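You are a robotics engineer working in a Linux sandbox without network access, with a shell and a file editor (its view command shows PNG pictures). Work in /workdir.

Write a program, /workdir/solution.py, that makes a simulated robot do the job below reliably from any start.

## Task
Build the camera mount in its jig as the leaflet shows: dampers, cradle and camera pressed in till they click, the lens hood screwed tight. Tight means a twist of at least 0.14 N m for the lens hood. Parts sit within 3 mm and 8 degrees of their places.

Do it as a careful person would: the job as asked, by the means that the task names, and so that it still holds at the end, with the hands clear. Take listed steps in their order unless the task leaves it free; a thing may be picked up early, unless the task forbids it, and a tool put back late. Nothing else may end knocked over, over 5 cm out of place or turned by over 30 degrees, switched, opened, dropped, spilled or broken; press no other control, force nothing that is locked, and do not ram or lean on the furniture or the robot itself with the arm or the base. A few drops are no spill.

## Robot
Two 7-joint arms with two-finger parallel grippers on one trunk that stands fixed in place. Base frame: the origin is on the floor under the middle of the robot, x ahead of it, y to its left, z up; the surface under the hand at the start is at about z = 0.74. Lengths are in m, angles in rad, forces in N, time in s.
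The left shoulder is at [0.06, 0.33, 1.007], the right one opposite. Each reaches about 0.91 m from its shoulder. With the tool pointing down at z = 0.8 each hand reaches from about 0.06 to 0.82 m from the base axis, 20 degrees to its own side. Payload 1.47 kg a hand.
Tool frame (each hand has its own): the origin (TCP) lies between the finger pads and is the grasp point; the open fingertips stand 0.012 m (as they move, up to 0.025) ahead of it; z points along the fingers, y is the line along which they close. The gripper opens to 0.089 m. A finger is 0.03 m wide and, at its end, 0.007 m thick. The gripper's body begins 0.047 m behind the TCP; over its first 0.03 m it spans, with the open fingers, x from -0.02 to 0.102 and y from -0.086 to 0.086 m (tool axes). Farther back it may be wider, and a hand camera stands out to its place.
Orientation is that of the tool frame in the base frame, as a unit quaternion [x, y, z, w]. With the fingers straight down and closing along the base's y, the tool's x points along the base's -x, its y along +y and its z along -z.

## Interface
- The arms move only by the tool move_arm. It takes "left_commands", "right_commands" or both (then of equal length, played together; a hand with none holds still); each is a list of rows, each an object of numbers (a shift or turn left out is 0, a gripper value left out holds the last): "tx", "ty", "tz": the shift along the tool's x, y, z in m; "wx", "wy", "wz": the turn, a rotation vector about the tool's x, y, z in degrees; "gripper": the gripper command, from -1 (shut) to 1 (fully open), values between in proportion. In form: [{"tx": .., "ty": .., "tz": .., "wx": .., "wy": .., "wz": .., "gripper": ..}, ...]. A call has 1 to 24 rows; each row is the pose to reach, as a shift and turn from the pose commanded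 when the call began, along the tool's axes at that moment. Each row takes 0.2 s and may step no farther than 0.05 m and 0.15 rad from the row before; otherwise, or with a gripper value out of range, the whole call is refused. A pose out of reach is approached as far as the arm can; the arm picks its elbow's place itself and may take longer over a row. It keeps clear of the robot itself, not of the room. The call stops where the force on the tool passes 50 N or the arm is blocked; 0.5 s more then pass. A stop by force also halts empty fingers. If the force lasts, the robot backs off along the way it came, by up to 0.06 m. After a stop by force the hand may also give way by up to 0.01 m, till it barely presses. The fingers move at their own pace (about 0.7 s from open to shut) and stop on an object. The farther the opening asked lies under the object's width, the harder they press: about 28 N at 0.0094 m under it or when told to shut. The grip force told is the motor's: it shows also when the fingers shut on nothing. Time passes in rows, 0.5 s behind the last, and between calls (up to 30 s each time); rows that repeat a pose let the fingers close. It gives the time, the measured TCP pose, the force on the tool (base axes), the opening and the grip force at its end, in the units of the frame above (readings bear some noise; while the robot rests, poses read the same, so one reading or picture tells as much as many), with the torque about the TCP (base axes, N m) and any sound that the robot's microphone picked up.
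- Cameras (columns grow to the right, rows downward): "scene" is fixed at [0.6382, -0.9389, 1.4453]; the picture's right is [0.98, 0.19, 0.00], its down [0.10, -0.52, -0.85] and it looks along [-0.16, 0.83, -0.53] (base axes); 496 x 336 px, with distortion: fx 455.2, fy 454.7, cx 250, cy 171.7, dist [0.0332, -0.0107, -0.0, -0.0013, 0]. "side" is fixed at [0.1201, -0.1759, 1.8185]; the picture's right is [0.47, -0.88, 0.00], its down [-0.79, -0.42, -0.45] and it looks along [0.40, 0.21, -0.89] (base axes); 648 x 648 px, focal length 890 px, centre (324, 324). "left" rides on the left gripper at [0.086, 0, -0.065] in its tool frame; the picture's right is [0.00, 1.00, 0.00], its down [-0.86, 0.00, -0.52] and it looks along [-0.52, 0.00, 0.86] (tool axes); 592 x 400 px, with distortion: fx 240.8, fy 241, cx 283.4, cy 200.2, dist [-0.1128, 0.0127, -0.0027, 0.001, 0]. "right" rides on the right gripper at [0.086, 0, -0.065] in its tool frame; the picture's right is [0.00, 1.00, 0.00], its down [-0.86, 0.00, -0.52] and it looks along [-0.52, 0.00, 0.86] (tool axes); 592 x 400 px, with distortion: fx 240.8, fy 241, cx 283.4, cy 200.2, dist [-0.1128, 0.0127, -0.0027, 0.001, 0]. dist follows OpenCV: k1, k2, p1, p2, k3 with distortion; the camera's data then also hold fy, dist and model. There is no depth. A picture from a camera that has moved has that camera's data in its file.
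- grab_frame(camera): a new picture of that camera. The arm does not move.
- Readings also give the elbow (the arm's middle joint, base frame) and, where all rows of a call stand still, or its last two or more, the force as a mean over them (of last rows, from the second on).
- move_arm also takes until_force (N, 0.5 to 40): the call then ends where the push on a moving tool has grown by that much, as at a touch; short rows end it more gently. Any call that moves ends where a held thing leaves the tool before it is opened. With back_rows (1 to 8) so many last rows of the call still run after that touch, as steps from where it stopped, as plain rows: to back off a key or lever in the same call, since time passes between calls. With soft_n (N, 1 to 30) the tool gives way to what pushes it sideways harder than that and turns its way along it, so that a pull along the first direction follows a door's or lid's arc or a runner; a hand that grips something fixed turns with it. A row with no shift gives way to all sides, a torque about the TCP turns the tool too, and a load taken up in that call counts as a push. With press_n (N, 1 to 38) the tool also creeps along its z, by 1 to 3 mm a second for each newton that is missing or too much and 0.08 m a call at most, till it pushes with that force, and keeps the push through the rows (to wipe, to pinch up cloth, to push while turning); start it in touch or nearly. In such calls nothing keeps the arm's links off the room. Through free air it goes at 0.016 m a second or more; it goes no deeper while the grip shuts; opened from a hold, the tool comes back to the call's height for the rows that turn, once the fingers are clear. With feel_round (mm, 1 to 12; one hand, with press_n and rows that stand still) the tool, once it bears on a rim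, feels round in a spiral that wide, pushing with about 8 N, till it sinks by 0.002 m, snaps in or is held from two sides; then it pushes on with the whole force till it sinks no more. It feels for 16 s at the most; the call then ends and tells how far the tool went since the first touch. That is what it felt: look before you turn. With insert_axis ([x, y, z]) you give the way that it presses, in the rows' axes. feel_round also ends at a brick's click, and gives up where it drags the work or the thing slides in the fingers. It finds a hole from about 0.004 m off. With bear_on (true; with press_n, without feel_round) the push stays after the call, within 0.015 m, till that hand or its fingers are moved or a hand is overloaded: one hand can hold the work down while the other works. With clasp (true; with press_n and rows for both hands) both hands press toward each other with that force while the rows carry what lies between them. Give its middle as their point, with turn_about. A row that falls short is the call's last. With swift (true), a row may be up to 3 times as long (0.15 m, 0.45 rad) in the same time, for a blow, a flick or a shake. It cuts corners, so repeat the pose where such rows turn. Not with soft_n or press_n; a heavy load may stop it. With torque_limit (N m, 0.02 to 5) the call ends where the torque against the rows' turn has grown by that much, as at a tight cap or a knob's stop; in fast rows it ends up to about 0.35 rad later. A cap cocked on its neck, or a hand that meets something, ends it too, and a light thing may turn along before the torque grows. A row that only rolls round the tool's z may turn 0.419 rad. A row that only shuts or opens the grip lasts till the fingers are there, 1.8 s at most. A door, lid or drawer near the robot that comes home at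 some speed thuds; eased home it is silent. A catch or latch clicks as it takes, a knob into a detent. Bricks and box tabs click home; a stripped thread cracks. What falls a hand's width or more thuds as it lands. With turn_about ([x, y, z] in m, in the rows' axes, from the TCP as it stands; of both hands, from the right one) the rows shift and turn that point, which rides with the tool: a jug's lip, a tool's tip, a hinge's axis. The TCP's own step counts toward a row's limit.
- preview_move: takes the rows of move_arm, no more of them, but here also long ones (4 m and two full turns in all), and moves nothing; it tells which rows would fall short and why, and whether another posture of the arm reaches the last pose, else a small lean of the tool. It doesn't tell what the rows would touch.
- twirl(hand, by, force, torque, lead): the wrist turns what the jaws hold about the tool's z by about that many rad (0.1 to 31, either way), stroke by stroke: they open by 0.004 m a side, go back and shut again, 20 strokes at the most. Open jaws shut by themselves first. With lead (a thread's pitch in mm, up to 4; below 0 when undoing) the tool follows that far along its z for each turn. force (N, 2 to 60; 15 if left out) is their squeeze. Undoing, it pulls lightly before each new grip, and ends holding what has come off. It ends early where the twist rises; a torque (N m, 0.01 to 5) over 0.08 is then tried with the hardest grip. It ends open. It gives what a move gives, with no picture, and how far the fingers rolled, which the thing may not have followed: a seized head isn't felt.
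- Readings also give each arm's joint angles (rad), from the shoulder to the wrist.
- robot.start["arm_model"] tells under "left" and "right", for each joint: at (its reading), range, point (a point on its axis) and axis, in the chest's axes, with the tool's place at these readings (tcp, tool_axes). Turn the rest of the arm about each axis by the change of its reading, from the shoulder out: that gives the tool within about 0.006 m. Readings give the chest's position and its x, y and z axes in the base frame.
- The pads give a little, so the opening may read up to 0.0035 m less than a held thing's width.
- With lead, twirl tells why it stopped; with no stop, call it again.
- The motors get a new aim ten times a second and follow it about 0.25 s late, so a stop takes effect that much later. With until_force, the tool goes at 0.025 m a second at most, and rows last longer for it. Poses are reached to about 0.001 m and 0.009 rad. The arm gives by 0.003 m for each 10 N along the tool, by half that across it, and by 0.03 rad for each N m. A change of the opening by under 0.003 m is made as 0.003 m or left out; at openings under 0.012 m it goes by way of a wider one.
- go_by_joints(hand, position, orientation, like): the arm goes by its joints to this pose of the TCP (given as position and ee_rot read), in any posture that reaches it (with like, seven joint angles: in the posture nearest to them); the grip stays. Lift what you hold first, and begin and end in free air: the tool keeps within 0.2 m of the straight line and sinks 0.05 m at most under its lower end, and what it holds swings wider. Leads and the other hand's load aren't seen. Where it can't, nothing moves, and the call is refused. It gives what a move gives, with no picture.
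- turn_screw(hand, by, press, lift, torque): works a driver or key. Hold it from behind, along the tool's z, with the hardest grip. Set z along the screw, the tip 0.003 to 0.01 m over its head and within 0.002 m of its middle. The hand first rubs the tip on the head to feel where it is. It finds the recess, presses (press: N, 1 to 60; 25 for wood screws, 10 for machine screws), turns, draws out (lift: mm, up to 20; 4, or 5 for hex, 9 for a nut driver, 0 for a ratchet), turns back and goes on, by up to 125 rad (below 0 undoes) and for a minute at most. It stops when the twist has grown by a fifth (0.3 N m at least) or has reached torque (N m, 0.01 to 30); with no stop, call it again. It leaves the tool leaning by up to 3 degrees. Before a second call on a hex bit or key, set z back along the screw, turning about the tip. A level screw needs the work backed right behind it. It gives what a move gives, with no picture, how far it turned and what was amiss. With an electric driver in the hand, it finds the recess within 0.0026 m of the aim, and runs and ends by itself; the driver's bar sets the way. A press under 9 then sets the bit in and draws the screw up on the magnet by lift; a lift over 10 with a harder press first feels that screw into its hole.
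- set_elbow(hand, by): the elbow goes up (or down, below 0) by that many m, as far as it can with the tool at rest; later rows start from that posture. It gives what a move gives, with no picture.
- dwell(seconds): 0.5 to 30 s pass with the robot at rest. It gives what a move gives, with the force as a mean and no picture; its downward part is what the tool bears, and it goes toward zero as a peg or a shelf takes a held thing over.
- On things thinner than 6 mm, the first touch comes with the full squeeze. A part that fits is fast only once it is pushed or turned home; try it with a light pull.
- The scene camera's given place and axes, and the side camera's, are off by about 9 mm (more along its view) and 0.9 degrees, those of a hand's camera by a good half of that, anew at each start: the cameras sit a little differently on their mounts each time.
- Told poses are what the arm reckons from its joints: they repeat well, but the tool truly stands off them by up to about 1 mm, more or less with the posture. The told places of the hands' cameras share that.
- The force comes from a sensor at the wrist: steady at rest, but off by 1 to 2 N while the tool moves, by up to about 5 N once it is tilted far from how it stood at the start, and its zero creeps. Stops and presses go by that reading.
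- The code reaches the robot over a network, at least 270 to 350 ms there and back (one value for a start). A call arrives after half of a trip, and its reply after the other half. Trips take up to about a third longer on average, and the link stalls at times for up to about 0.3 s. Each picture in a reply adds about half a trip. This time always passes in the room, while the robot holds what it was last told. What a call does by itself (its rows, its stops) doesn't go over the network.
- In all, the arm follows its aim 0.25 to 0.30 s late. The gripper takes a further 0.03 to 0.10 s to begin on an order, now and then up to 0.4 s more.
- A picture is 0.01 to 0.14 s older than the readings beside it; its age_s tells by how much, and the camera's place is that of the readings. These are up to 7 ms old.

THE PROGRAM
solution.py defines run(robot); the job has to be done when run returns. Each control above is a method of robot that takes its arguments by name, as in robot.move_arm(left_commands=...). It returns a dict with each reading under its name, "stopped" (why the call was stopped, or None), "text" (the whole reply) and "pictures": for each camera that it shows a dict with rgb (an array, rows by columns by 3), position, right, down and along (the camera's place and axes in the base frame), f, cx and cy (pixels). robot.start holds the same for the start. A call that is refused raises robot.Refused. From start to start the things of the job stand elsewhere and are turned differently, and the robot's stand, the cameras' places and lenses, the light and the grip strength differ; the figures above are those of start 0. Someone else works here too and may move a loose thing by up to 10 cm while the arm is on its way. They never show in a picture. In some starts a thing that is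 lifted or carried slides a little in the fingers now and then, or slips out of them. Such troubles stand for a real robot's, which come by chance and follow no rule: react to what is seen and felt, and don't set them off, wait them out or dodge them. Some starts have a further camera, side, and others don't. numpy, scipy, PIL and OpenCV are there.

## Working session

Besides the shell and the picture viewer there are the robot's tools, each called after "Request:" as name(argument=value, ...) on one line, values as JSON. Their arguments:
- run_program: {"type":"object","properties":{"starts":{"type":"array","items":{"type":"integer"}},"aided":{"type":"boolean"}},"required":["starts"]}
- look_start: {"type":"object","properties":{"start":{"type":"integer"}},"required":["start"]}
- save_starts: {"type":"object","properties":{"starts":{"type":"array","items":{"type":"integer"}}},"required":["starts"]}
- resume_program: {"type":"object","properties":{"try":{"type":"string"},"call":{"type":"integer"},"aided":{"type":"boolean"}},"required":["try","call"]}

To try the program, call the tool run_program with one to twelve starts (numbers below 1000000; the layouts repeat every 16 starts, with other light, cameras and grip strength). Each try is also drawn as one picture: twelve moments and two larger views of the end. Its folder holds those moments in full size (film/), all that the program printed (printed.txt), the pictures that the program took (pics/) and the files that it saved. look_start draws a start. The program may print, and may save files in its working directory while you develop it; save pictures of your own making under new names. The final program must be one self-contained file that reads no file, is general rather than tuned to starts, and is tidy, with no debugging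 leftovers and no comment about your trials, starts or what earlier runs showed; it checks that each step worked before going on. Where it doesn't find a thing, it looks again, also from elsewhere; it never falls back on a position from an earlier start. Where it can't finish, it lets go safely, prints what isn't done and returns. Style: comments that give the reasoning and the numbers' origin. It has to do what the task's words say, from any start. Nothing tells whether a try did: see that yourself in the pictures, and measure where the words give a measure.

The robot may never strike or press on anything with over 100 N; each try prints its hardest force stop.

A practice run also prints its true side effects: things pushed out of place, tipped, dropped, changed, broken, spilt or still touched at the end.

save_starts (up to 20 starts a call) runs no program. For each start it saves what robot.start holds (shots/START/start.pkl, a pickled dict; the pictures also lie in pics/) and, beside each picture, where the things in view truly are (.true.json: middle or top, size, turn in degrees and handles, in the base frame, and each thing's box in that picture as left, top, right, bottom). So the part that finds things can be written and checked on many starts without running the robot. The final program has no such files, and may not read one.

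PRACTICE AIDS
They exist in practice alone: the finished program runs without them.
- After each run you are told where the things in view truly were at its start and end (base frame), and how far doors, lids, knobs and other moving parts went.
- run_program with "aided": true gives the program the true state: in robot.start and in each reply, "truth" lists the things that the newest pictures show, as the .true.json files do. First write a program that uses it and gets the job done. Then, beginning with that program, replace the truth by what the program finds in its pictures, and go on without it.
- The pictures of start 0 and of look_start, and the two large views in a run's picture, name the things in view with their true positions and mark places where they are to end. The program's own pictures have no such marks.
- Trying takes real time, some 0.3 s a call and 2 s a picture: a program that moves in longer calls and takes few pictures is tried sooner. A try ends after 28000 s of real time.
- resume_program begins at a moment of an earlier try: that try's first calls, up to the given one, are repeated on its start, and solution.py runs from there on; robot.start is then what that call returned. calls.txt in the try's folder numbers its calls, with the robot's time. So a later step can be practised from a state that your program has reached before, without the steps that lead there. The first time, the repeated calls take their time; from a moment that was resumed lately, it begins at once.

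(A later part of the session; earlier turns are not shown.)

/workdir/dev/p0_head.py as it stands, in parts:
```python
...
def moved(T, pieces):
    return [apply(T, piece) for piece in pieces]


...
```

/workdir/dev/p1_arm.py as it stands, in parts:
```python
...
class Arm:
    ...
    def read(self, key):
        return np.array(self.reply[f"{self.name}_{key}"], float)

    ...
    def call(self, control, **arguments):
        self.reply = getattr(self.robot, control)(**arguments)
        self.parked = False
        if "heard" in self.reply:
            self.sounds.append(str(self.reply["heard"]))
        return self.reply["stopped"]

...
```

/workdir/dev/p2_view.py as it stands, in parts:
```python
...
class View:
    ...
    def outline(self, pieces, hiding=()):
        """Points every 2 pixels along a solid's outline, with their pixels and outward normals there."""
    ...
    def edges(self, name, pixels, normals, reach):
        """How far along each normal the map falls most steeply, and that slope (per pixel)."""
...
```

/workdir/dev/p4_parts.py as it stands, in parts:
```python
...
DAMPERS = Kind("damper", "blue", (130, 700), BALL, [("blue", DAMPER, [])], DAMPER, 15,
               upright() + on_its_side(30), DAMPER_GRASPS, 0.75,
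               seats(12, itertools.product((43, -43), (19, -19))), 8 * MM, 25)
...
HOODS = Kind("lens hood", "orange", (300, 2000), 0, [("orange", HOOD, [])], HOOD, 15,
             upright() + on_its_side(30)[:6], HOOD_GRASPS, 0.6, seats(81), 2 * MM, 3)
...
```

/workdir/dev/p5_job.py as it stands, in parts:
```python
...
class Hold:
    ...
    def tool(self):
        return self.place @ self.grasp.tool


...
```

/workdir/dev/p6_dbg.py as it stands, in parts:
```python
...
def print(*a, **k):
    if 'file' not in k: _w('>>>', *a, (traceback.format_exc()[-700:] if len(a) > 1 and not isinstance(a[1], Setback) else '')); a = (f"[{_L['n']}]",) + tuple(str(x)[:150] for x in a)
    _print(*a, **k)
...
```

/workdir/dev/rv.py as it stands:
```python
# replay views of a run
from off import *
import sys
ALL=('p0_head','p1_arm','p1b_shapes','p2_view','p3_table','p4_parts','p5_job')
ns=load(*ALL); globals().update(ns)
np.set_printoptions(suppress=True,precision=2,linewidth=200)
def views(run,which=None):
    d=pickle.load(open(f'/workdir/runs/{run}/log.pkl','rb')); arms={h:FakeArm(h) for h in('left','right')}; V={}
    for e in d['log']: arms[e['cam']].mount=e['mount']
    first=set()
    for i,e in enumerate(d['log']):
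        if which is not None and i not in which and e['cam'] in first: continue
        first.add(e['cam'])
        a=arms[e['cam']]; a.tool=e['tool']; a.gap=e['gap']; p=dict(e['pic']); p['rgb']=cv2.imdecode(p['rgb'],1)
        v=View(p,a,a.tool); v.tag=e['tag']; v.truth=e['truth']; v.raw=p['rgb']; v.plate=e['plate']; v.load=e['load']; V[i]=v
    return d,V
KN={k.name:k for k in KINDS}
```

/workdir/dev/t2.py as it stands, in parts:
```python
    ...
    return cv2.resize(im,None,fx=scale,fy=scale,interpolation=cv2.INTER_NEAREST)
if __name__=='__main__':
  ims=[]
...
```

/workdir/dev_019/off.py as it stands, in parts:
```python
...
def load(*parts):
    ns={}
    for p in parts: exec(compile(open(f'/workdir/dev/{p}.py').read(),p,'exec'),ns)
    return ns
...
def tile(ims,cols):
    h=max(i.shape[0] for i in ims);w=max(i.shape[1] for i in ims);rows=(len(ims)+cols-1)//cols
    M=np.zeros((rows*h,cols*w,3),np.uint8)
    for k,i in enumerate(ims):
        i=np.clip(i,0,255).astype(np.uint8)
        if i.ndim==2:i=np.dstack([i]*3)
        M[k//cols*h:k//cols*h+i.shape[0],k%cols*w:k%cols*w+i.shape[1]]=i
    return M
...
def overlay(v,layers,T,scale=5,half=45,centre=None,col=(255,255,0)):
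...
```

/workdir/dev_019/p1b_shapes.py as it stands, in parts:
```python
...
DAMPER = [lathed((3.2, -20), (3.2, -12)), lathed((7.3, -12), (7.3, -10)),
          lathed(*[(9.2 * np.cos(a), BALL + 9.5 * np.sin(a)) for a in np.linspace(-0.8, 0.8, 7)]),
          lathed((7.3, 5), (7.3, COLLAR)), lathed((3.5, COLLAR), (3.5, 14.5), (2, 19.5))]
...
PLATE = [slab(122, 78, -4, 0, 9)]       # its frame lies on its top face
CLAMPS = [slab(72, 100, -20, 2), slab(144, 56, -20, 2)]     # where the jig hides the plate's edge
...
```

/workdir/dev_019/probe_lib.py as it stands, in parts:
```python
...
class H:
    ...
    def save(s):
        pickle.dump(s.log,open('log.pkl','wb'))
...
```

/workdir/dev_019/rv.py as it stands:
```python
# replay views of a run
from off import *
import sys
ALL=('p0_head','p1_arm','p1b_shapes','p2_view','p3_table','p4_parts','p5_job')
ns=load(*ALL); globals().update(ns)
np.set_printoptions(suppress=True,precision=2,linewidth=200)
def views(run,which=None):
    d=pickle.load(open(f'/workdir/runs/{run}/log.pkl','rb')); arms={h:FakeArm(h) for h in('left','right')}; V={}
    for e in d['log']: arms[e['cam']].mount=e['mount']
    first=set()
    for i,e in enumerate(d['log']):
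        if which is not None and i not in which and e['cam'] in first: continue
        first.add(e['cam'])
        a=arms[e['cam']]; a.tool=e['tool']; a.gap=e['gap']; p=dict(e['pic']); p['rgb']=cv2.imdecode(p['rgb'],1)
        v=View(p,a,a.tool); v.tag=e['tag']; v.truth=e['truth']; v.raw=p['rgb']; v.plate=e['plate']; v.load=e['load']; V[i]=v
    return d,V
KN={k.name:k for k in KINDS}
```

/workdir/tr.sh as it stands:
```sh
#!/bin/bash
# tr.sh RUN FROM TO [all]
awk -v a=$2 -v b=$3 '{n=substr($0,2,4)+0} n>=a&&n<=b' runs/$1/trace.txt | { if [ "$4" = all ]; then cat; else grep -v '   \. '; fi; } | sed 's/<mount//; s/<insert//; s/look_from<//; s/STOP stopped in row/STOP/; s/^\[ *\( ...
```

```bash
cd /workdir; ./tr.sh 020_start9 165 262 all | grep -v "view \|press<\|remeasure" | cut -c1-170 | head -90
```

```text
165 . l grip<close_in<pick p[471.2 96.5 832.5] F[0.1 -0.7 0.6] Tz-0.02 g24.5 q3 0.48 q7 0.03 
166 fit sight share 1.00 moved [0.1 -0. 0. ] turn [0. 0. 0.5] damper at [470.8 97. 760.4] tilt 0.0 ERR [-0.2 -0. 0.4] truetilt 0
167 . l line<settle<close_in<pick p[470.5 97.2 827.1] F[0.1 -0.6 0.7] Tz-0.01 g24.5 q3 0.48 q7 0.02 
168 . l nudge<feel<close_in<pick p[470. 97.7 793.6] F[0.3 -0.7 0.7] Tz-0.01 g24.5 q3 0.50 q7 0.09 
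169 fit sight share 0.95 moved [-0.2 0.3 0. ] turn [0. 0. 0.] damper at [470.6 97.2 760.4] tilt 0.0 ERR [-0.4 0.2 0.4] truetilt 0
170 . l line<settle<close_in<pick p[471.6 97.2 794.1] F[0.2 -0.8 0.5] Tz-0.02 g24.5 q3 0.50 q7 0.09 
171 . l line<settle<close_in<pick p[470.2 96.8 794.7] F[0. -0.7 0.6] Tz-0.01 g24.5 q3 0.49 q7 0.11 
172 . l grip<seize<pick p[470.1 96.7 794.6] F[0. -0.8 0.7] Tz-0.02 g7.3 q3 0.49 q7 0.11 
172 INSERT
173 . l line<travel p[469.9 97.5 856. ] F[0. -0.3 0.5] Tz-0.01 g0.0 q3 0.54 q7 0.02 STOP 3 (left hand): the held thing left the tool; the commanded pose is now the measur
173 >>> Setback: the left arm was stopped (stopped in row 3 (left hand): the held thing left the tool; the commanded pose is now the measured one) 
174 . l recover p[469.9 97.5 856.1] F[0.1 -0.6 0.6] Tz-0.02 g0.0 q3 0.54 q7 0.02 
175 . l grip<recover p[469.9 97.5 856.1] F[0.1 -0.5 0.6] Tz-0.02 g14.0 q3 0.54 q7 0.02 
176 . l line<travel<survey p[530.8 337.9 1066.1] F[0.6 -1.1 1.1] Tz0.07 g14.0 q3 0.31 q7 0.17 
177 . l grip<survey p[530.8 337.8 1065.2] F[0.4 -1. 1.2] Tz0.05 g88.7 q3 0.31 q7 0.18 
179 . l line<travel<survey p[456.9 228.9 1067.3] F[1. -0.5 0.7] Tz0.02 g88.7 q3 0.47 q7 0.37 
181 . l line<travel<survey p[538.9 93.5 1062.4] F[0.6 -1.3 0.9] Tz0.09 g88.7 q3 0.98 q7 0.93 
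183 . l by_joints<park<use<survey p[421.3 659.4 1080.6] F[-0.1 -0.8 0.6] Tz-0.02 g88.7 q3 0.14 q7 -0.04 
184 . r line<travel<survey p[538.8 -266.1 1062.9] F[-0.1 0.3 0.3] Tz-0.05 g88.7 q3 0.18 q7 -0.22 
186 . r line<travel<survey p[466.2 -135. 1064.5] F[0.2 0. 0.2] Tz-0.02 g88.7 q3 0.44 q7 0.16 
188 . r line<travel<survey p[547.4 -31.7 1059.5] F[0.1 0.1 0.3] Tz-0.03 g88.7 q3 0.69 q7 0.57 
189 STOCK level 740.4 {'damper': [[470.0, 122.0, 754.0]], 'cradle': [[443.0, -102.0, 747.0]], 'camera': [[643.0, -245.0, 785.0]], 'lens hood': [[665.0, -98.0, 755.0]]}
190 . r by_joints<park<use<peek<find p[422.1 -658.9 1080.1] F[0.1 0.3 0.3] Tz-0.01 g88.7 q3 -0.05 q7 -0.04 
191 . l line<travel<peek<find p[393.7 135.5 849. ] F[0.3 -0.8 1. ] Tz-0.01 g88.7 q3 0.57 q7 -0.83 
193 . l line<travel<peek<find p[493.2 202.4 847. ] F[0.2 -0.8 1. ] Tz-0.01 g88.7 q3 0.43 q7 -0.97 
194 FOUND damper at [470. 122.6 749.6] tilt 90.0 ERR [0. -0.4 0.6] truetilt 90
195 . l line<travel<park<use<peek<inspect<mo p[420.7 659.3 1082. ] F[0.7 -0.7 0.7] Tz-0.01 g88.7 q3 0.04 q7 -0.04 
196 . l by_joints<park<use<peek<inspect<moun p[419.3 659.5 1080.1] F[0.8 -0.3 0.4] Tz-0.01 g88.7 q3 0.04 q7 -0.04 
197 . r line<travel<peek<inspect p[480.3 -327.5 966.4] F[0.4 0.7 0.1] Tz-0.03 g88.7 q3 0.37 q7 0.23 
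198 . r line<travel<peek<inspect p[536.3 -25.4 864.3] F[0.3 0.3 0.4] Tz-0.01 g88.7 q3 0.63 q7 0.86 
200 . r line<travel<peek<inspect p[524.4 95.3 862.3] F[0.2 0.5 0.1] Tz-0.04 g88.7 q3 0.58 q7 1.05 
201 fit in_seat share 1.00 moved [-0.5 -0.7 -0. ] turn [-1.7 -0.6 -0. ] damper at [598.8 -3.9 778.2] tilt 1.8 ERR [-0.2 -0.9 0.2] truetilt 0
201 fit in_seat share 0.99 moved [0.1 -0.4 1.5] turn [2.8 2. -1.3] damper at [560.8 82.1 779.7] tilt 3.5 ERR [-0.2 -0.9 1.7] truetilt 0
201 fit in_seat share 0.99 moved [0. -0.7 1.1] turn [2. 1.5 -0.1] damper at [598.8 82. 779.3] tilt 2.5 ERR [-0.2 -1. 1.3] truetilt 0
201 PICK left damper grasp 25 pass cost 4.2 roll -63 lean 0
202 . r line<travel<park<use<close_in<pick p[474.5 -282. 969.5] F[0. 0.3 0. ] Tz-0.01 g88.7 q3 0.39 q7 0.36 
203 . r line<travel<park<use<close_in<pick p[424. -660.8 1079. ] F[0.2 0.3 0.4] Tz0.01 g88.7 q3 -0.12 q7 -0.05 
204 . r by_joints<park<use<close_in<pick p[420.9 -659.4 1080.2] F[0.1 0.5 0. ] Tz0.0 g88.7 q3 -0.12 q7 -0.04 
205 . l line<travel<close_in<pick p[470.7 109.2 834.5] F[0.2 -0.7 0.5] Tz-0.01 g88.7 q3 0.53 q7 -0.98 
206 . l grip<close_in<pick p[470. 109.7 833.7] F[0.2 -0.7 0.8] Tz-0.02 g29.5 q3 0.53 q7 -0.98 
207 fit sight share 1.00 moved [-0.2 0.3 -0. ] turn [-0. 0. -0.1] damper at [469.8 122.9 749.6] tilt 90.0 ERR [-0.2 -0.1 0.6] truetilt 90
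208 . l line<settle<close_in<pick p[469.5 110.8 827.4] F[0.7 -0.5 1. ] Tz-0.02 g29.5 q3 0.53 q7 -0.98 
209 . l nudge<feel<close_in<pick p[469.9 111.4 769.6] F[0.4 -0.7 0.7] Tz-0.02 g29.5 q3 0.46 q7 -0.89 
210 fit sight share 1.00 moved [0.3 -0.1 0. ] turn [-0. 0. -0.1] damper at [470.1 122.8 749.6] tilt 90.0 ERR [0.1 -0.2 0.6] truetilt 90
211 . l line<settle<close_in<pick p[470.2 110.4 768.4] F[0.5 -0.6 1.1] Tz-0.02 g29.5 q3 0.45 q7 -0.88 
212 . l grip<seize<pick p[470. 110.2 768.4] F[0.5 -0.6 0.9] Tz-0.02 g17.5 q3 0.45 q7 -0.88 
212 HANDOVER
213 . l line<travel<hand_over p[469.8 110.7 830.7] F[0.2 -0.5 0.9] Tz-0.01 g17.5 q3 0.52 q7 -0.98 
214 . l line<travel<hand_over p[464.9 78. 837.1] F[0.4 -0.2 -0.1] Tz-0.03 g17.5 q3 0.32 q7 0.47 
215 . l line<travel<hand_over p[460.2 45.7 844. ] F[0.3 -0.5 0.9] Tz-0.05 g17.5 q3 0.35 q7 0.94 
216 . l line<travel<hand_over p[460. 46.2 831.5] F[0.4 -0.9 0.8] Tz-0.04 g17.5 q3 0.35 q7 0.89 
217 . r grip<hand_over p[421. -659.4 1080.2] F[-0.1 0.2 0. ] Tz0.0 g23.5 q3 -0.12 q7 -0.04 
218 . r line<travel<hand_over p[459.3 -99.1 948. ] F[0. 0.5 0.3] Tz0.07 g23.5 q3 0.46 q7 1.15 
219 . r line<hand_over p[499.8 -36.9 886. ] F[-0.1 0.5 0.1] Tz0.04 g23.5 q3 0.53 q7 1.12 
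221 . r line<hand_over p[419.8 -35.5 885.5] F[0. 0.2 0.3] Tz0.07 g23.5 q3 0.58 q7 1.03 
222 fit hand_over share 1.00 moved [-0.6 -2.9 1.2] turn [-0.8 -0.5 -0.5] damper at [459.4 21.4 827.8] tilt 44.2 ERR [0.4 -2.6 0.8] truetilt 45
223 . r line<hand_over p[459. -15.9 866.2] F[-0.2 0.5 0.4] Tz0.03 g23.5 q3 0.58 q7 1.07 
224 . r nudge<feel<hand_over p[459. -1.5 852.5] F[0.2 0.4 0.6] Tz0.08 g23.5 q3 0.66 q7 1.05 
225 . r line<settle<hand_over p[459.4 -2.7 851.4] F[0.2 0.5 0.5] Tz0.08 g23.5 q3 0.65 q7 1.05 
226 . r line<settle<hand_over p[458.8 -1.6 852.4] F[0.1 0.5 0.6] Tz0.07 g23.5 q3 0.66 q7 1.05 
227 . r grip<seize<hand_over p[458.7 -1.8 852.5] F[0.6 0.6 0.5] Tz0.01 g6.7 q3 0.66 q7 1.04 
228 . l grip<let_go<hand_over p[459.9 45.9 831.2] F[0.1 -0.9 0.9] Tz-0.05 g30.0 q3 0.35 q7 0.89 
229 . l line<hand_over p[459.6 116.3 902.2] F[0.4 -0.6 0.7] Tz-0.07 g30.0 q3 0.25 q7 1.01 
230 . l line<travel<park<hand_over p[420.1 660.3 1080.9] F[0.1 -0.8 1. ] Tz-0.01 g30.0 q3 -0.26 q7 -0.05 
231 . l by_joints<park<hand_over p[420. 659.7 1079.5] F[0.5 -0.5 1.1] Tz-0.03 g30.0 q3 -0.26 q7 -0.05 
231 INSERT
232 . r line<travel p[560.3 -4.2 855.7] F[-0.1 0.3 -0.2] Tz-0.01 g6.7 q3 0.45 q7 0.50 
233 . r line<travel p[561.4 -3.4 849.3] F[0.1 0.3 0.5] Tz0.01 g7.3 q3 0.45 q7 0.49 
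234 fit see_load share 1.00 moved [0.3 0. -1.6] turn [-0.4 1.3 0. ] damper at [561.2 -4.3 813.7] tilt 1.7 ERR [0.2 -1.3 0.7] truetilt 2
235 . r line p[559. -4.5 826.4] F[-0.2 0.2 0.3] Tz0.0 g7.3 q3 0.43 q7 0.52 
236 fit see_load share 0.88 moved [0.2 0. -0.2] turn [-0.2 0.7 0. ] damper at [560.6 -4.8 791. ] tilt 0.4 ERR [0.6 -0.8 1. ] truetilt 1
237 . r nudge<feel p[559.9 -4.2 815.4] F[0.3 0.5 0.9] Tz0.01 g7.3 q3 0.43 q7 0.52 STOP 11 (right hand): the force on the tool changed by as much as was asked; the command
237 CONTACT damper [0.6 -0.2 1.8]
238 . r nudge<press p[560.1 -3.9 815.3] F[-0.2 -0.1 4.8] Tz0.0 g7.3 q3 0.43 q7 0.52 
239 . r nudge<press p[560. -3.8 815.2] F[-0.3 -0.4 8.5] Tz0.0 g7.3 q3 0.43 q7 0.53 
240 . r nudge<press p[560.1 -3.8 815.1] F[-0.8 0. 12.3] Tz0.0 g7.3 q3 0.43 q7 0.53 
241 . r nudge<press p[559.8 -4. 814.1] F[-1.5 -0.5 15.7] Tz0.0 g7.3 q3 0.42 q7 0.53 {'heard': 'snap'} 
242 . r nudge<press p[559.7 -4. 814.1] F[1.6 1.4 2.3] Tz-0.03 g7.3 q3 0.42 q7 0.53 
242 PRESSED damper True 0.8 [0.4 0. 0.5]
243 . r grip<let_go p[558.6 -4.4 812.9] F[0.7 0.8 0.8] Tz0.0 g24.0 q3 0.42 q7 0.52 
244 . r line<travel<peek<inspect<moun p[559.1 -4. 828.6] F[0.1 0.5 0. ] Tz0.0 g24.0 q3 0.43 q7 0.52 
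245 . r line<travel<peek<inspect<moun p[535.8 -25.1 861.5] F[0.3 0.6 -0.2] Tz-0.03 g24.0 q3 0.38 q7 0.76 
246 . r grip<peek<inspect p[535.9 -24.8 861.4] F[0.3 0.6 -0.2] Tz-0.04 g88.7 q3 0.38 q7 0.76 
248 . r line<travel<peek<inspect<moun p[524.5 95. 861.7] F[0.3 0.3 0.2] Tz-0.02 g88.7 q3 0.37 q7 0.96 
249 fit in_seat share 1.00 moved [-0.2 -0.9 1.3] turn [-2.1 0.3 0.3] damper at [598.6 -4.6 779.4] tilt 2.1 ERR [-0.4 -0.6 1.4] truetilt 0
249 fit in_seat share 1.00 moved [0.2 -1.1 2. ] turn [2.7 1.6 1.1] damper at [561.1 81.2 780.1] tilt 3.1 ERR [0.1 -0.8 2.1] truetilt 0
249 fit in_seat share 1.00 moved [0.1 -1.3 1.6] turn [1.5 0.4 0.4] damper at [598.9 81. 779.7] tilt 1.5 ERR [-0.1 -1. 1.7] truetilt 0
249 fit in_seat share 1.00 moved [-0.1 -0.9 1.2] turn [-2.2 1.6 -0.1] damper at [560.6 -4.5 779.3] tilt 2.7 ERR [-0.4 -0.5 1.3] truetilt 0
250 . r line<travel<peek<find p[393.8 -161.9 835.5] F[0.2 0.6 0.2] Tz-0.03 g88.7 q3 0.29 q7 0.57 
252 . r line<travel<peek<find p[394.1 -41.5 836.3] F[0.2 0.2 0. ] Tz-0.01 g88.7 q3 0.48 q7 1.02 
```

```bash
cd /workdir/dev; cat > moves.py <<'E'
# when did things truly move (between views)
import sys,pickle,re,numpy as np
for run in sys.argv[2:]:
    L=pickle.load(open(f'/workdir/runs/{run}/log.pkl','rb'))['log']; call={int(m.group(2)):int(m.group(1)) for m in re.finditer(r'^\[ *(\d+) +[\d.]+\] +view (\d+) ',open(f'/workdir/runs/{run}/trace.txt').read(),re.M)}
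    last=None; n=0
    for i,e in enumerate(L):
        for t in e['truth'] or []:
            if sys.argv[1] in t['name']:
                now=np.r_[np.array(t['centre'])*1e3,t['tilt'],t['yaw']]
                if last is None or np.abs(now-last).max()>1.5:
                    if n<8: print(run,'view',i,'call',call[i],e['tag'][:30],now)
                    last=now; n+=1
E
python3 moves.py hanger 020_start9 020_start2 020_start27 020_start14
```

```text
020_start9 view 0 call 4 look_from<survey<get_bearings [580.  40. 764.   0. -90.]
020_start9 view 108 call 432 see_load<insert<mount [581.  41. 798.   1. -86.]
020_start9 view 109 call 434 see_load<insert<mount [582.  40. 774.   1. -86.]
020_start9 view 110 call 442 look_from<peek<inspect<insert< [582.  38. 769.   5. -86.]
020_start9 view 122 call 475 see_load<insert<mount [583.  34. 801.   5. -88.]
020_start9 view 123 call 477 see_load<insert<mount [581.  36. 777.   3. -88.]
020_start9 view 124 call 486 look_from<peek<inspect<insert< [579.  30. 769.   2. -91.]
020_start9 view 218 call 720 look_from<peek<inspect<mount [579.  25. 770.   4. -87.]
020_start2 view 0 call 4 look_from<survey<get_bearings [630.  40. 764.   0. -90.]
020_start2 view 68 call 265 see_load<insert<mount [629.  39. 801.   1. -91.]
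020_start2 view 69 call 267 see_load<insert<mount [629.  40. 778.   1. -90.]
020_start2 view 70 call 282 see_load<insert<mount [630.  39. 796.   3. -90.]
020_start2 view 71 call 284 see_load<insert<mount [626.  40. 783.   8. -91.]
020_start2 view 72 call 298 see_load<insert<mount [624.  38. 802.   6. -91.]
020_start2 view 73 call 300 see_load<insert<mount [627.  41. 801.  17. -90.]
020_start27 view 1 call 6 look_from<survey<get_bearings [580. -60. 764.   0. -90.]
020_start27 view 66 call 263 see_load<insert<mount [541. -62. 797.   4. -88.]
020_start27 view 67 call 265 see_load<insert<mount [541. -60. 773.   9. -89.]
020_start27 view 68 call 283 see_load<insert<mount [540. -61. 798.   9. -91.]
020_start27 view 69 call 296 look_from<peek<find<mount [434.  33. 752.   9. -77.]
020_start14 view 0 call 4 look_from<survey<get_bearings [580.  40. 764.   0. -90.]
```

```bash
cd /workdir; W=150 ./tr.sh 020_start9 335 405 all | grep -v "press<\|travel\|grip<\|settle" | head -60; echo; W=150 ./tr.sh 020_start27 205 240 | grep -v view | head -30; echo;  grep -n ">>>" runs/020_start2/trace.txt | head -8 | cut -c1-150
```

```text
336 . r nudge<feel p[583.7 40.3 871.7] F[-0.3 -0.2 3.2] Tz0.02 g40.8 q3 0.87 q7 0.40 
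336 CONTACT lens hood [0.9 0.2 0.1]
337 . r nudge<press p[583.7 40.3 871.7] F[-0.2 -0.2 3.2] Tz0.02 g40.8 q3 0.87 q7 0.40 
337 PRESSED lens hood False 0.2 [0.9 0.2 0.1]
341 view 88 peek<inspect
343 view 89 peek<inspect
343 fit in_seat share 0.98 moved [3.4 0.9 0.2] turn [-0.5 4.9 -0.7] lens hood at [583.7 39.8 848.7] tilt 4.9 ERR [-0.3 -1.2 0.7] truetilt 5
347 view 90 peek<inspect
349 view 91 peek<inspect
349 fit in_seat share 0.96 moved [3.3 1.2 0.2] turn [-0.1 5.6 1.6] lens hood at [583.6 40.1 848.6] tilt 5.6 ERR [-0.4 -0.9 0.6] truetilt 5
353 view 92 peek<inspect
355 view 93 peek<inspect
355 fit in_seat share 0.93 moved [3.3 0.8 -0.1] turn [-0.1 3.7 0.2] lens hood at [583.6 39.7 848.4] tilt 3.7 ERR [-0.4 -1.3 0.4] truetilt 5
355 fit remeasure share 0.89 moved [3.4 0.8 -0.5] turn [-0. 0. -0.9] plate at [583.7 39.7 767. ] tilt 0.0 ERR [3.7 -0.3 1. ] truetilt 0 yaw -1.0
355 SCREW
358 view 94 sight<close_in<screw
358 fit sight share 0.87 moved [0.2 -0.1 -0. ] turn [0. 0. -1.5] lens hood at [583.9 39.6 848. ] tilt 0.0 ERR [-0.1 -1.4 -0. ] truetilt 5
361 . r nudge<feel<close_in<screw p[584.4 39.2 866.3] F[0.5 0.3 0.5] Tz0.0 g54.8 q3 2.45 q7 -0.40 
362 view 95 sight<close_in<screw
362 fit sight share 0.72 moved [-0.2 -0.3 0. ] turn [-0. 0. -0.1] lens hood at [583.7 39.2 848. ] tilt 0.0 ERR [-0.3 -1.8 -0. ] truetilt 5
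364 . r line<screw p[583.9 39.9 865.9] F[0.2 0.3 0.4] Tz0.0 g54.8 q3 2.63 q7 -1.51 
365 . r screw p[582.9 39.9 866.2] F[0.1 0. 0.7] Tz-0.01 g60.7 q3 1.92 q7 0.84 {'fingers rolled': 2.618, 'strokes': 2} 
366 . r line<screw p[584. 40. 866.6] F[0.5 0.3 0.5] Tz0.0 g60.7 q3 2.25 q7 -1.67 
367 . r screw p[580. 41.3 865.7] F[0.4 -0. -0.4] Tz0.01 g61.5 q3 1.83 q7 0.81 {'fingers rolled': 2.618, 'strokes': 2} 
368 . r line<screw p[583.5 39.2 865.6] F[0.3 0.3 0.5] Tz0.0 g61.5 q3 2.12 q7 -1.72 
369 . r screw p[580.7 39.2 866.7] F[0.2 0.1 0.2] Tz0.01 g60.7 q3 1.82 q7 0.80 {'fingers rolled': 2.618, 'strokes': 2} 
370 . r line<screw p[583.9 38.6 866.3] F[0.3 0.1 0.3] Tz0.01 g60.7 q3 2.10 q7 -1.72 
371 . r screw p[579.6 41.3 866.2] F[0.1 -0.1 0.3] Tz0.01 g60.7 q3 1.80 q7 0.81 {'fingers rolled': 2.618, 'strokes': 2} 
372 . r line<screw p[583.2 39.1 867. ] F[0.4 0.1 0.5] Tz-0.01 g60.7 q3 2.09 q7 -1.73 
373 . r screw p[579.9 40. 866.3] F[0.4 -0.2 -0. ] Tz0.0 g60.7 q3 1.80 q7 0.80 {'fingers rolled': 2.618, 'strokes': 2} 
374 . r line<screw p[583.8 39.6 866.5] F[0.6 0.1 0.4] Tz-0.01 g60.7 q3 2.08 q7 -1.73 
375 . r screw p[580.1 39.1 867.3] F[0.1 0.1 0.1] Tz0.0 g60.7 q3 1.79 q7 0.79 {'fingers rolled': 2.618, 'strokes': 2} 
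376 . r line<screw p[584.5 39.5 867.5] F[0.2 0.2 0.4] Tz-0.01 g60.7 q3 2.08 q7 -1.73 
377 . r screw p[581.7 39.3 867.6] F[0.1 0.1 0.2] Tz-0.01 g60.7 q3 1.79 q7 0.80 {'fingers rolled': 2.618, 'strokes': 2} 
378 . r line<screw p[583.6 39.3 867.2] F[0.3 0.2 0.3] Tz0.0 g60.7 q3 2.07 q7 -1.73 
379 . r screw p[580.1 39.6 867.3] F[-0.1 0.3 0.4] Tz0.0 g60.7 q3 1.79 q7 0.80 {'fingers rolled': 2.618, 'strokes': 2} 
380 . r line<screw p[584.1 39.6 867.5] F[0.4 0.3 0.3] Tz0.01 g60.7 q3 2.07 q7 -1.73 
381 . r screw p[582.2 39.7 868.1] F[0.1 0. 0.4] Tz0.0 g60.7 q3 1.99 q7 -1.19 {'fingers rolled': 0.349, 'strokes': 2} STOP the twist at the wrist rose 
383 . r screw p[582.2 40.1 868.5] F[-2.1 0.5 1.1] Tz0.09 g40.8 q3 2.00 q7 -1.18 
384 . r screw p[582. 39.8 868.6] F[-1.3 -0.4 0.6] Tz0.13 g40.8 q3 2.00 q7 -1.17 
385 . r screw p[581.5 39.9 868.5] F[-2. -1.2 1.6] Tz0.23 g40.8 q3 1.99 q7 -1.17 
391 view 96 peek<inspect<screw
393 view 97 peek<inspect<screw
393 fit in_seat share 0.95 moved [-3.5 -0.9 -3.4] turn [2.2 -0.8 -1.2] lens hood at [580.2 38.8 844.6] tilt 2.3 ERR [0.2 -1.2 0.6] truetilt 0
397 view 98 peek<inspect<screw
399 view 99 peek<inspect<screw
399 fit in_seat share 0.90 moved [-3.5 -0.7 -2.9] turn [1. 2.1 0.2] lens hood at [580.2 39. 845.1] tilt 2.3 ERR [0.2 -1. 1.1] truetilt 0
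403 view 100 peek<inspect<screw
405 view 101 peek<inspect<screw
405 fit in_seat share 0.93 moved [-3.7 -1. -3.2] turn [1.1 -1.2 -0.7] lens hood at [580. 38.7 844.8] tilt 1.6 ERR [-0. -1.3 0.8] truetilt 0
405 >>> Setback: the lens hood is not in its seat 

206 fit see_load share 1.00 moved [0.1 0.4 2.3] turn [0.1 0.5 -0. ] damper at [602.9 -98.8 816.6] tilt 0.5 ERR [-0.1 0.2 0.6] truetilt 3
206 fit remeasure share 0.79 moved [0.3 0.5 -0. ] turn [-0. -0. 0.3] plate at [580.9 -58.5 765. ] tilt 0.0 ERR [0.9 1.5 -1. ] truetilt 0 yaw 3.0
208 fit see_load share 0.86 moved [0.4 -0.1 -0.5] turn [0.3 1.3 -0. ] damper at [602.7 -99.8 789.4] tilt 1.7 ERR [0.7 0.2 -0.6] truetilt 2
208 fit remeasure share 0.83 moved [0.1 -0.1 -0. ] turn [-0. 0. 0.] plate at [581. -58.7 765. ] tilt 0.0 ERR [1. 1.3 -1. ] truetilt 0 yaw 3.1
211 CONTACT damper [0.7 -0.8 8.7]
214 PRESSED damper False 8.4 [1. -0.6 8.7]
215 CONTACT damper [-3.9 -1.1 2.2]
223 PRESSED damper True 0.2 [-3.2 -2.4 0.6]
230 fit in_seat share 1.00 moved [0.7 -1.2 1.3] turn [2.5 -0. -1.4] damper at [598.4 -15.9 778.3] tilt 2.5 ERR [-0.6 1.1 0.3] truetilt 0
230 fit in_seat share 1.00 moved [0.9 0.9 1.6] turn [2.3 0.5 -0.2] damper at [560.6 -15.9 778.6] tilt 2.3 ERR [-0.4 1.1 0.6] truetilt 0
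230 fit in_seat share 1.00 moved [-3.8 1. 1.5] turn [-1.6 1.4 -1.2] damper at [560.6 -101.6 778.5] tilt 2.2 ERR [-0.4 1.4 0.5] truetilt 0
230 fit in_seat share 1.00 moved [-3.9 -1.1 1.6] turn [-0.5 1. 0.8] damper at [598.4 -101.7 778.6] tilt 1.1 ERR [-0.6 1.3 0.6] truetilt 0
234 fit in_seat share 1.00 moved [-4. 0.8 1.4] turn [0.5 2.3 -0.7] damper at [560.4 -101.8 778.4] tilt 2.3 ERR [-0.6 1.2 0.4] truetilt 0
234 fit in_seat share 1.00 moved [-4.1 -1.2 1.5] turn [-0.3 0.4 0.1] damper at [598.2 -101.8 778.5] tilt 0.5 ERR [-0.8 1.2 0.5] truetilt 0
238 fit in_seat share 1.00 moved [-3.9 1.3 1.4] turn [-2.1 1.6 0.2] damper at [560.5 -101.4 778.4] tilt 2.7 ERR [-0.5 1.6 0.4] truetilt 0
238 fit in_seat share 1.00 moved [-3.9 -0.7 1.4] turn [-2. 0.8 0. ] damper at [598.4 -101.3 778.4] tilt 2.2 ERR [-0.6 1.7 0.4] truetilt 0
238 >>> Setback: the damper is not in its seat 

300:[ 216  438.7] >>> Setback: the damper did not click 
334:[ 242  481.8] >>> Setback: the damper is not in its seat 
444:[ 313  605.4] >>> Setback: the damper did not click 
447:[ 314  606.8] >>> Setback: the right hand has no free way 
450:[ 315  609.0] >>> Setback: the right hand has no free way 
453:[ 316  611.4] >>> Setback: the right hand has no free way 
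456:[ 317  613.6] >>> Setback: the right hand has no free way 
459:[ 318  616.0] >>> Setback: the right hand has no free way 
```

```bash
cd /workdir; for s in 27 2; do echo == $s; grep "fit remeasure\|fit calibrate\|PRESSED\|>>>" runs/020_start$s/trace.txt | sed 's/^\[ *\([0-9]*\) *[0-9.]*\]/\1/; s/moved.*plate at \[[^]]*\] tilt 0.0//; s/truetilt 0//; s/  */ /g' | head -34 | cut -c1-90; done; grep "fit remeasure\|fit see_load" runs/020_start9/trace.txt | sed -n 22,34p | sed 's/^\[ *\([0-9]*\) *[0-9.]*\]/\1/; s/  */ /g' | cut -c1-150
```

```text
== 27
26 fit calibrate share 0.90 ERR [0.4 0.3 0.1] yaw 0.0
26 fit calibrate share 0.90 ERR [0.4 0.3 0.1] yaw 0.0
40 fit calibrate share 0.90 ERR [-0.7 0.8 -1.5] yaw 0.0
40 fit calibrate share 0.90 ERR [-0.7 0.8 -1.5] yaw 0.0
75 fit remeasure share 0.87 ERR [-0.8 0.8 -1.5] yaw 0.1
77 fit remeasure share 0.76 ERR [-0.9 0.8 -1.5] yaw 0.1
86 PRESSED damper True 1.6 [ 1. -0.5 1.6]
93 fit remeasure share 1.00 ERR [-0.9 1.3 -1.3] yaw 0.3
108 fit remeasure share 1.00 ERR [-0.9 1.2 -1.2] yaw 0.4
110 fit remeasure share 0.96 ERR [-0.9 1.4 -1. ] yaw 0.5
118 PRESSED damper True 1.5 [ 1.1 -0.9 1.3]
125 fit remeasure share 1.00 ERR [-1. 1.4 -0.7] yaw 0.1
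137 fit remeasure share 1.00 ERR [0.1 0.7 0.3] yaw 0.1
149 fit remeasure share 1.00 ERR [0.2 0.7 0.3] yaw 0.1
151 fit remeasure share 1.00 ERR [0.5 0.7 0.3] yaw -0.0
160 PRESSED damper True -0.0 [-0.2 -0.9 0. ]
167 fit remeasure share 1.00 ERR [0.7 0.4 0.3] yaw 0.4
181 fit remeasure share 1.00 ERR [-0.6 1.1 -0.8] yaw 0.4
193 fit remeasure share 0.68 ERR [-0.5 1.3 -0.8] yaw 0.8
195 fit remeasure share 0.78 ERR [ 0.6 1. -0.9] yaw 2.7
201 PRESSED damper False 8.9 [0.3 0.3 9.1]
203 PRESSED damper False 6.5 [0.6 1.4 6.6]
206 fit remeasure share 0.79 ERR [ 0.9 1.5 -1. ] yaw 3.0
208 fit remeasure share 0.83 ERR [ 1. 1.3 -1. ] yaw 3.1
214 PRESSED damper False 8.4 [ 1. -0.6 8.7]
223 PRESSED damper True 0.2 [-3.2 -2.4 0.6]
238 >>> Setback: the damper is not in its seat 
250 fit remeasure share 0.99 ERR [ 0.4 0.8 -0.2] yaw -0.0
263 fit remeasure share 0.15 ERR [ 38.6 3.6 -33.1] truetilt 4 yaw -0.6
265 fit remeasure share 0.32 ERR [37.3 1.5 -9. ] truetilt 9 yaw 0.5
273 PRESSED damper False 5.2 [ 2.8 -2.1 5.4]
280 PRESSED damper False 3.9 [5.7 0.5 4. ]
283 >>> Setback: the damper is not seen in the fingers 
298 >>> Setback: no hand can get at the damper 
== 2
26 fit calibrate share 0.95 ERR [-0.7 -0.2 -0.4] yaw -0.0
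26 fit calibrate share 0.95 ERR [-0.7 -0.2 -0.4] yaw -0.0
40 fit calibrate share 0.94 ERR [-0.1 -1.3 0.1] yaw -0.1
40 fit calibrate share 0.94 ERR [-0.1 -1.3 0.1] yaw -0.1
51 fit remeasure share 1.00 ERR [-0.6 0.1 0.8] yaw 0.1
65 fit remeasure share 1.00 ERR [-0.5 -0.2 0.8] yaw 0.0
67 fit remeasure share 1.00 ERR [-0.4 -0.1 0.9] yaw 0.0
75 PRESSED damper True -2.0 [ 0.1 0.5 -2.1]
82 fit remeasure share 1.00 ERR [-0.5 0.4 1.2] yaw -0.0
93 fit remeasure share 1.00 ERR [-0.1 -1.1 1.4] yaw -0.2
104 fit remeasure share 1.00 ERR [-0. -1.5 1.4] yaw -0.2
106 fit remeasure share 1.00 ERR [ 0. -1.6 1.5] yaw -0.2
111 PRESSED damper False 6.3 [ 0.6 -0.2 6.3]
117 PRESSED damper True -1.2 [-0.1 0.2 -1.4]
124 fit remeasure share 1.00 ERR [ 0.2 -1.4 0.9] yaw -0.4
139 fit remeasure share 0.71 ERR [-0.1 -1.6 0.8] yaw -0.5
141 fit remeasure share 0.72 ERR [-0.3 -1.7 0.8] yaw -0.4
151 PRESSED damper True -0.5 [ 1.2 0.8 -0.5]
158 fit remeasure share 1.00 ERR [ 0.1 -1.3 1. ] yaw -0.5
175 fit remeasure share 0.88 ERR [ 2. -1.1 0.9] yaw 2.3
177 fit remeasure share 0.81 ERR [ 2.3 -1.6 0.9] yaw 2.7
182 PRESSED damper False 6.2 [ 0.5 -0.3 6.4]
190 PRESSED damper False 4.4 [2.8 0.6 4.5]
193 fit remeasure share 0.88 ERR [ 2. -1.4 0.9] yaw 2.8
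195 fit remeasure share 0.80 ERR [ 2.2 -1.8 0.9] yaw 3.2
201 PRESSED damper False 5.8 [-0.2 0. 6. ]
203 PRESSED damper False 6.1 [-0.2 -1.5 6.2]
205 fit remeasure share 0.86 ERR [ 1.7 -1.4 0.9] yaw 2.9
207 fit remeasure share 0.84 ERR [ 1.8 -1.4 0.8] yaw 3.0
212 PRESSED damper False 6.2 [-0. -0.4 6.5]
214 PRESSED damper False 5.7 [-0.5 -0.1 5.9]
216 >>> Setback: the damper did not click 
242 >>> Setback: the damper is not in its seat 
253 fit remeasure share 1.00 ERR [-1. 0.4 1.8] yaw 0.3
236 fit remeasure share 0.91 moved [0.3 0. 0.1] turn [ 0. -0. -0.1] plate at [579.8 39.3 766.1] tilt 0.0 ERR [-0.2 -0.7 0.1] truetilt 0 yaw -0.0
249 fit remeasure share 0.99 moved [-0.1 -1. 0.6] turn [ 0. -0. -0.2] plate at [579.7 38.4 766.7] tilt 0.0 ERR [-0.3 -0.6 0.7] truetilt 0 yaw -0.3
263 fit see_load share 0.98 moved [ 0.2 0.7 -0.8] turn [-0.7 -0. -0. ] cradle at [578.9 38.8 834.9] tilt 0.9 ERR [ 0.9 -1.2 -0.1] truetilt 1 yaw -0.2
263 fit remeasure share 1.00 moved [-0.4 0.7 -0.1] turn [-0. -0. 0.1] plate at [579.3 39.1 766.7] tilt 0.0 ERR [-0.7 0.1 0.7] truetilt 0 yaw -0.2
265 fit see_load share 0.97 moved [0.1 0.2 0.4] turn [0.1 0. 0. ] cradle at [579.1 39.2 809.9] tilt 0.2 ERR [ 0.1 -0.8 -0.1] truetilt 1 yaw -0.2
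265 fit remeasure share 0.98 moved [ 0.4 0.2 -0.2] turn [-0. -0. -0.1] plate at [579.7 39.3 766.5] tilt 0.0 ERR [-0.3 0.3 0.5] truetilt 0 yaw -0.2
282 fit remeasure share 0.99 moved [ 0.7 0.1 -0.2] turn [ 0. 0. -0.1] plate at [580.4 39.4 766.3] tilt 0.0 ERR [ 0.4 -0.6 0.3] truetilt 0 yaw -0.3
296 fit see_load share 0.81 moved [ 0.1 -0. 0.2] turn [-0.7 0.1 0.1] camera at [579.3 38.8 854.5] tilt 0.9 ERR [ 0.3 -0.2 0.5] truetilt 1 yaw -0.3
296 fit remeasure share 1.00 moved [ 0. -0.1 0.1] turn [ 0. 0. -0.1] plate at [580.4 39.4 766.3] tilt 0.0 ERR [ 0.4 -0.6 0.3] truetilt 0 yaw -0.4
298 fit see_load share 0.86 moved [-0. 0.1 0.1] turn [-0.1 0.1 0. ] camera at [581.5 39. 828.5] tilt 0.2 ERR [ 0.5 -1. 0.5] truetilt 1 yaw -0.3
298 fit remeasure share 1.00 moved [ 0.1 -0.1 0.1] turn [ 0. 0. -0.] plate at [580.5 39.3 766.4] tilt 0.0 ERR [ 0.5 -0.7 0.4] truetilt 0 yaw -0.4
315 fit remeasure share 0.63 moved [-0.1 -0.6 0.9] turn [ 0. 0. -0.1] plate at [580.4 38.7 767.4] tilt 0.0 ERR [ 0.4 -1.3 1.4] truetilt 0 yaw -0.5
332 fit see_load share 0.95 moved [-0.3 -0. -4.5] turn [ 1.6 -2.9 -0. ] lens hood at [579.7 37.3 875.9] tilt 3.3 ERR [-1.3 -1.7 -2.1] truetilt 9
```

```bash
cd /workdir/dev; cat > t8.py <<'E'
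from rv import *
import re
def vi(run,call): return [int(m.group(2)) for m in re.finditer(r'^\[ *(\d+) +[\d.]+\] +view (\d+) ',open(f'/workdir/runs/{run}/trace.txt').read(),re.M) if int(m.group(1))==call][0]
if __name__=='__main__':
  ims=[]
  for run,call in (('020_start27',195),('020_start2',175),('020_start2',139)):
    i=vi(run,call); d,V=views(run,[i]); v=V[i]
    v.fingers+=moved(v.tool@v.load[1],DAMPER)
    built=[p for s in DAMPERS.seats for p in moved(s,DAMPER)]
    im=cv2.resize(v.raw,None,fx=2,fy=2,interpolation=cv2.INTER_CUBIC)
    P,px,n=v.outline(moved(v.plate,PLATE),moved(v.plate,CLAMPS+built)+v.fingers); off,sl=v.edges('dark',px,n,5)
    for q,o,nn,s in zip(px,off,n,sl):
        cv2.circle(im,tuple(np.round(q*2+.5).astype(int).tolist()),1,(255,255,0),-1)
        if s>.04: cv2.circle(im,tuple(np.round((q+o*nn)*2+.5).astype(int).tolist()),1,(255,0,0),-1)
    ims.append(im[240:680,350:800])
  for run,call in (('020_start9',332),('020_start9',334)):
    i=vi(run,call); d,V=views(run,[i-1,i]); v=V[i]
    if call==332: ims.append(overlay(V[i-1],HOODS.layers,V[i-1].tool@v.load[1],scale=440/181,half=90))
    ims.append(overlay(v,HOODS.layers,v.tool@v.load[1],scale=440/181,half=90))
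  save(tile(ims,3))
E
python3 t8.py; cd ..; ./tr.sh 020_start9 330 336 all | cut -c1-170
```

```text
330 . r line<travel p[666.1 -96.5 833.4] F[0.3 0.2 0. ] Tz-0.01 g40.8 q3 0.82 q7 -0.09 
331 . r line<travel p[580.4 39.4 898.9] F[0.4 0.2 0.3] Tz0.0 g40.8 q3 0.92 q7 0.45 
332 view 86 see_load
332 fit see_load share 0.95 moved [-0.3 -0. -4.5] turn [1.6 -2.9 -0. ] lens hood at [579.7 37.3 875.9] tilt 3.3 ERR [-1.3 -1.7 -2.1] truetilt 9
332 fit remeasure share 0.53 moved [-0.2 0.2 0. ] turn [0. -0. 0.1] plate at [580.2 38.9 767.4] tilt 0.0 ERR [0.2 -1.1 1.4] truetilt 0 yaw -0.3
333 . r line p[580.9 38.8 877.8] F[0.6 0.1 0.2] Tz0.0 g40.8 q3 0.89 q7 0.43 
334 view 87 see_load
334 fit see_load share 0.82 moved [-0.4 -0.2 -0.4] turn [0.9 -1.6 0. ] lens hood at [579.5 36.4 854.6] tilt 1.8 ERR [-1.5 -2.6 -2.4] truetilt 6
334 fit remeasure share 0.39 moved [0.1 -0. 0.1] turn [-0. -0. 0.2] plate at [580.3 38.9 767.5] tilt 0.0 ERR [0.3 -1.1 1.5] truetilt 0 yaw -0.1
335 . r line<settle p[583.1 40.5 878.7] F[0.2 0.4 0.1] Tz0.0 g40.8 q3 0.88 q7 0.40 
336 . r nudge<feel p[583.7 40.3 871.7] F[-0.3 -0.2 3.2] Tz0.02 g40.8 q3 0.87 q7 0.40 
336 CONTACT lens hood [0.9 0.2 0.1]
```

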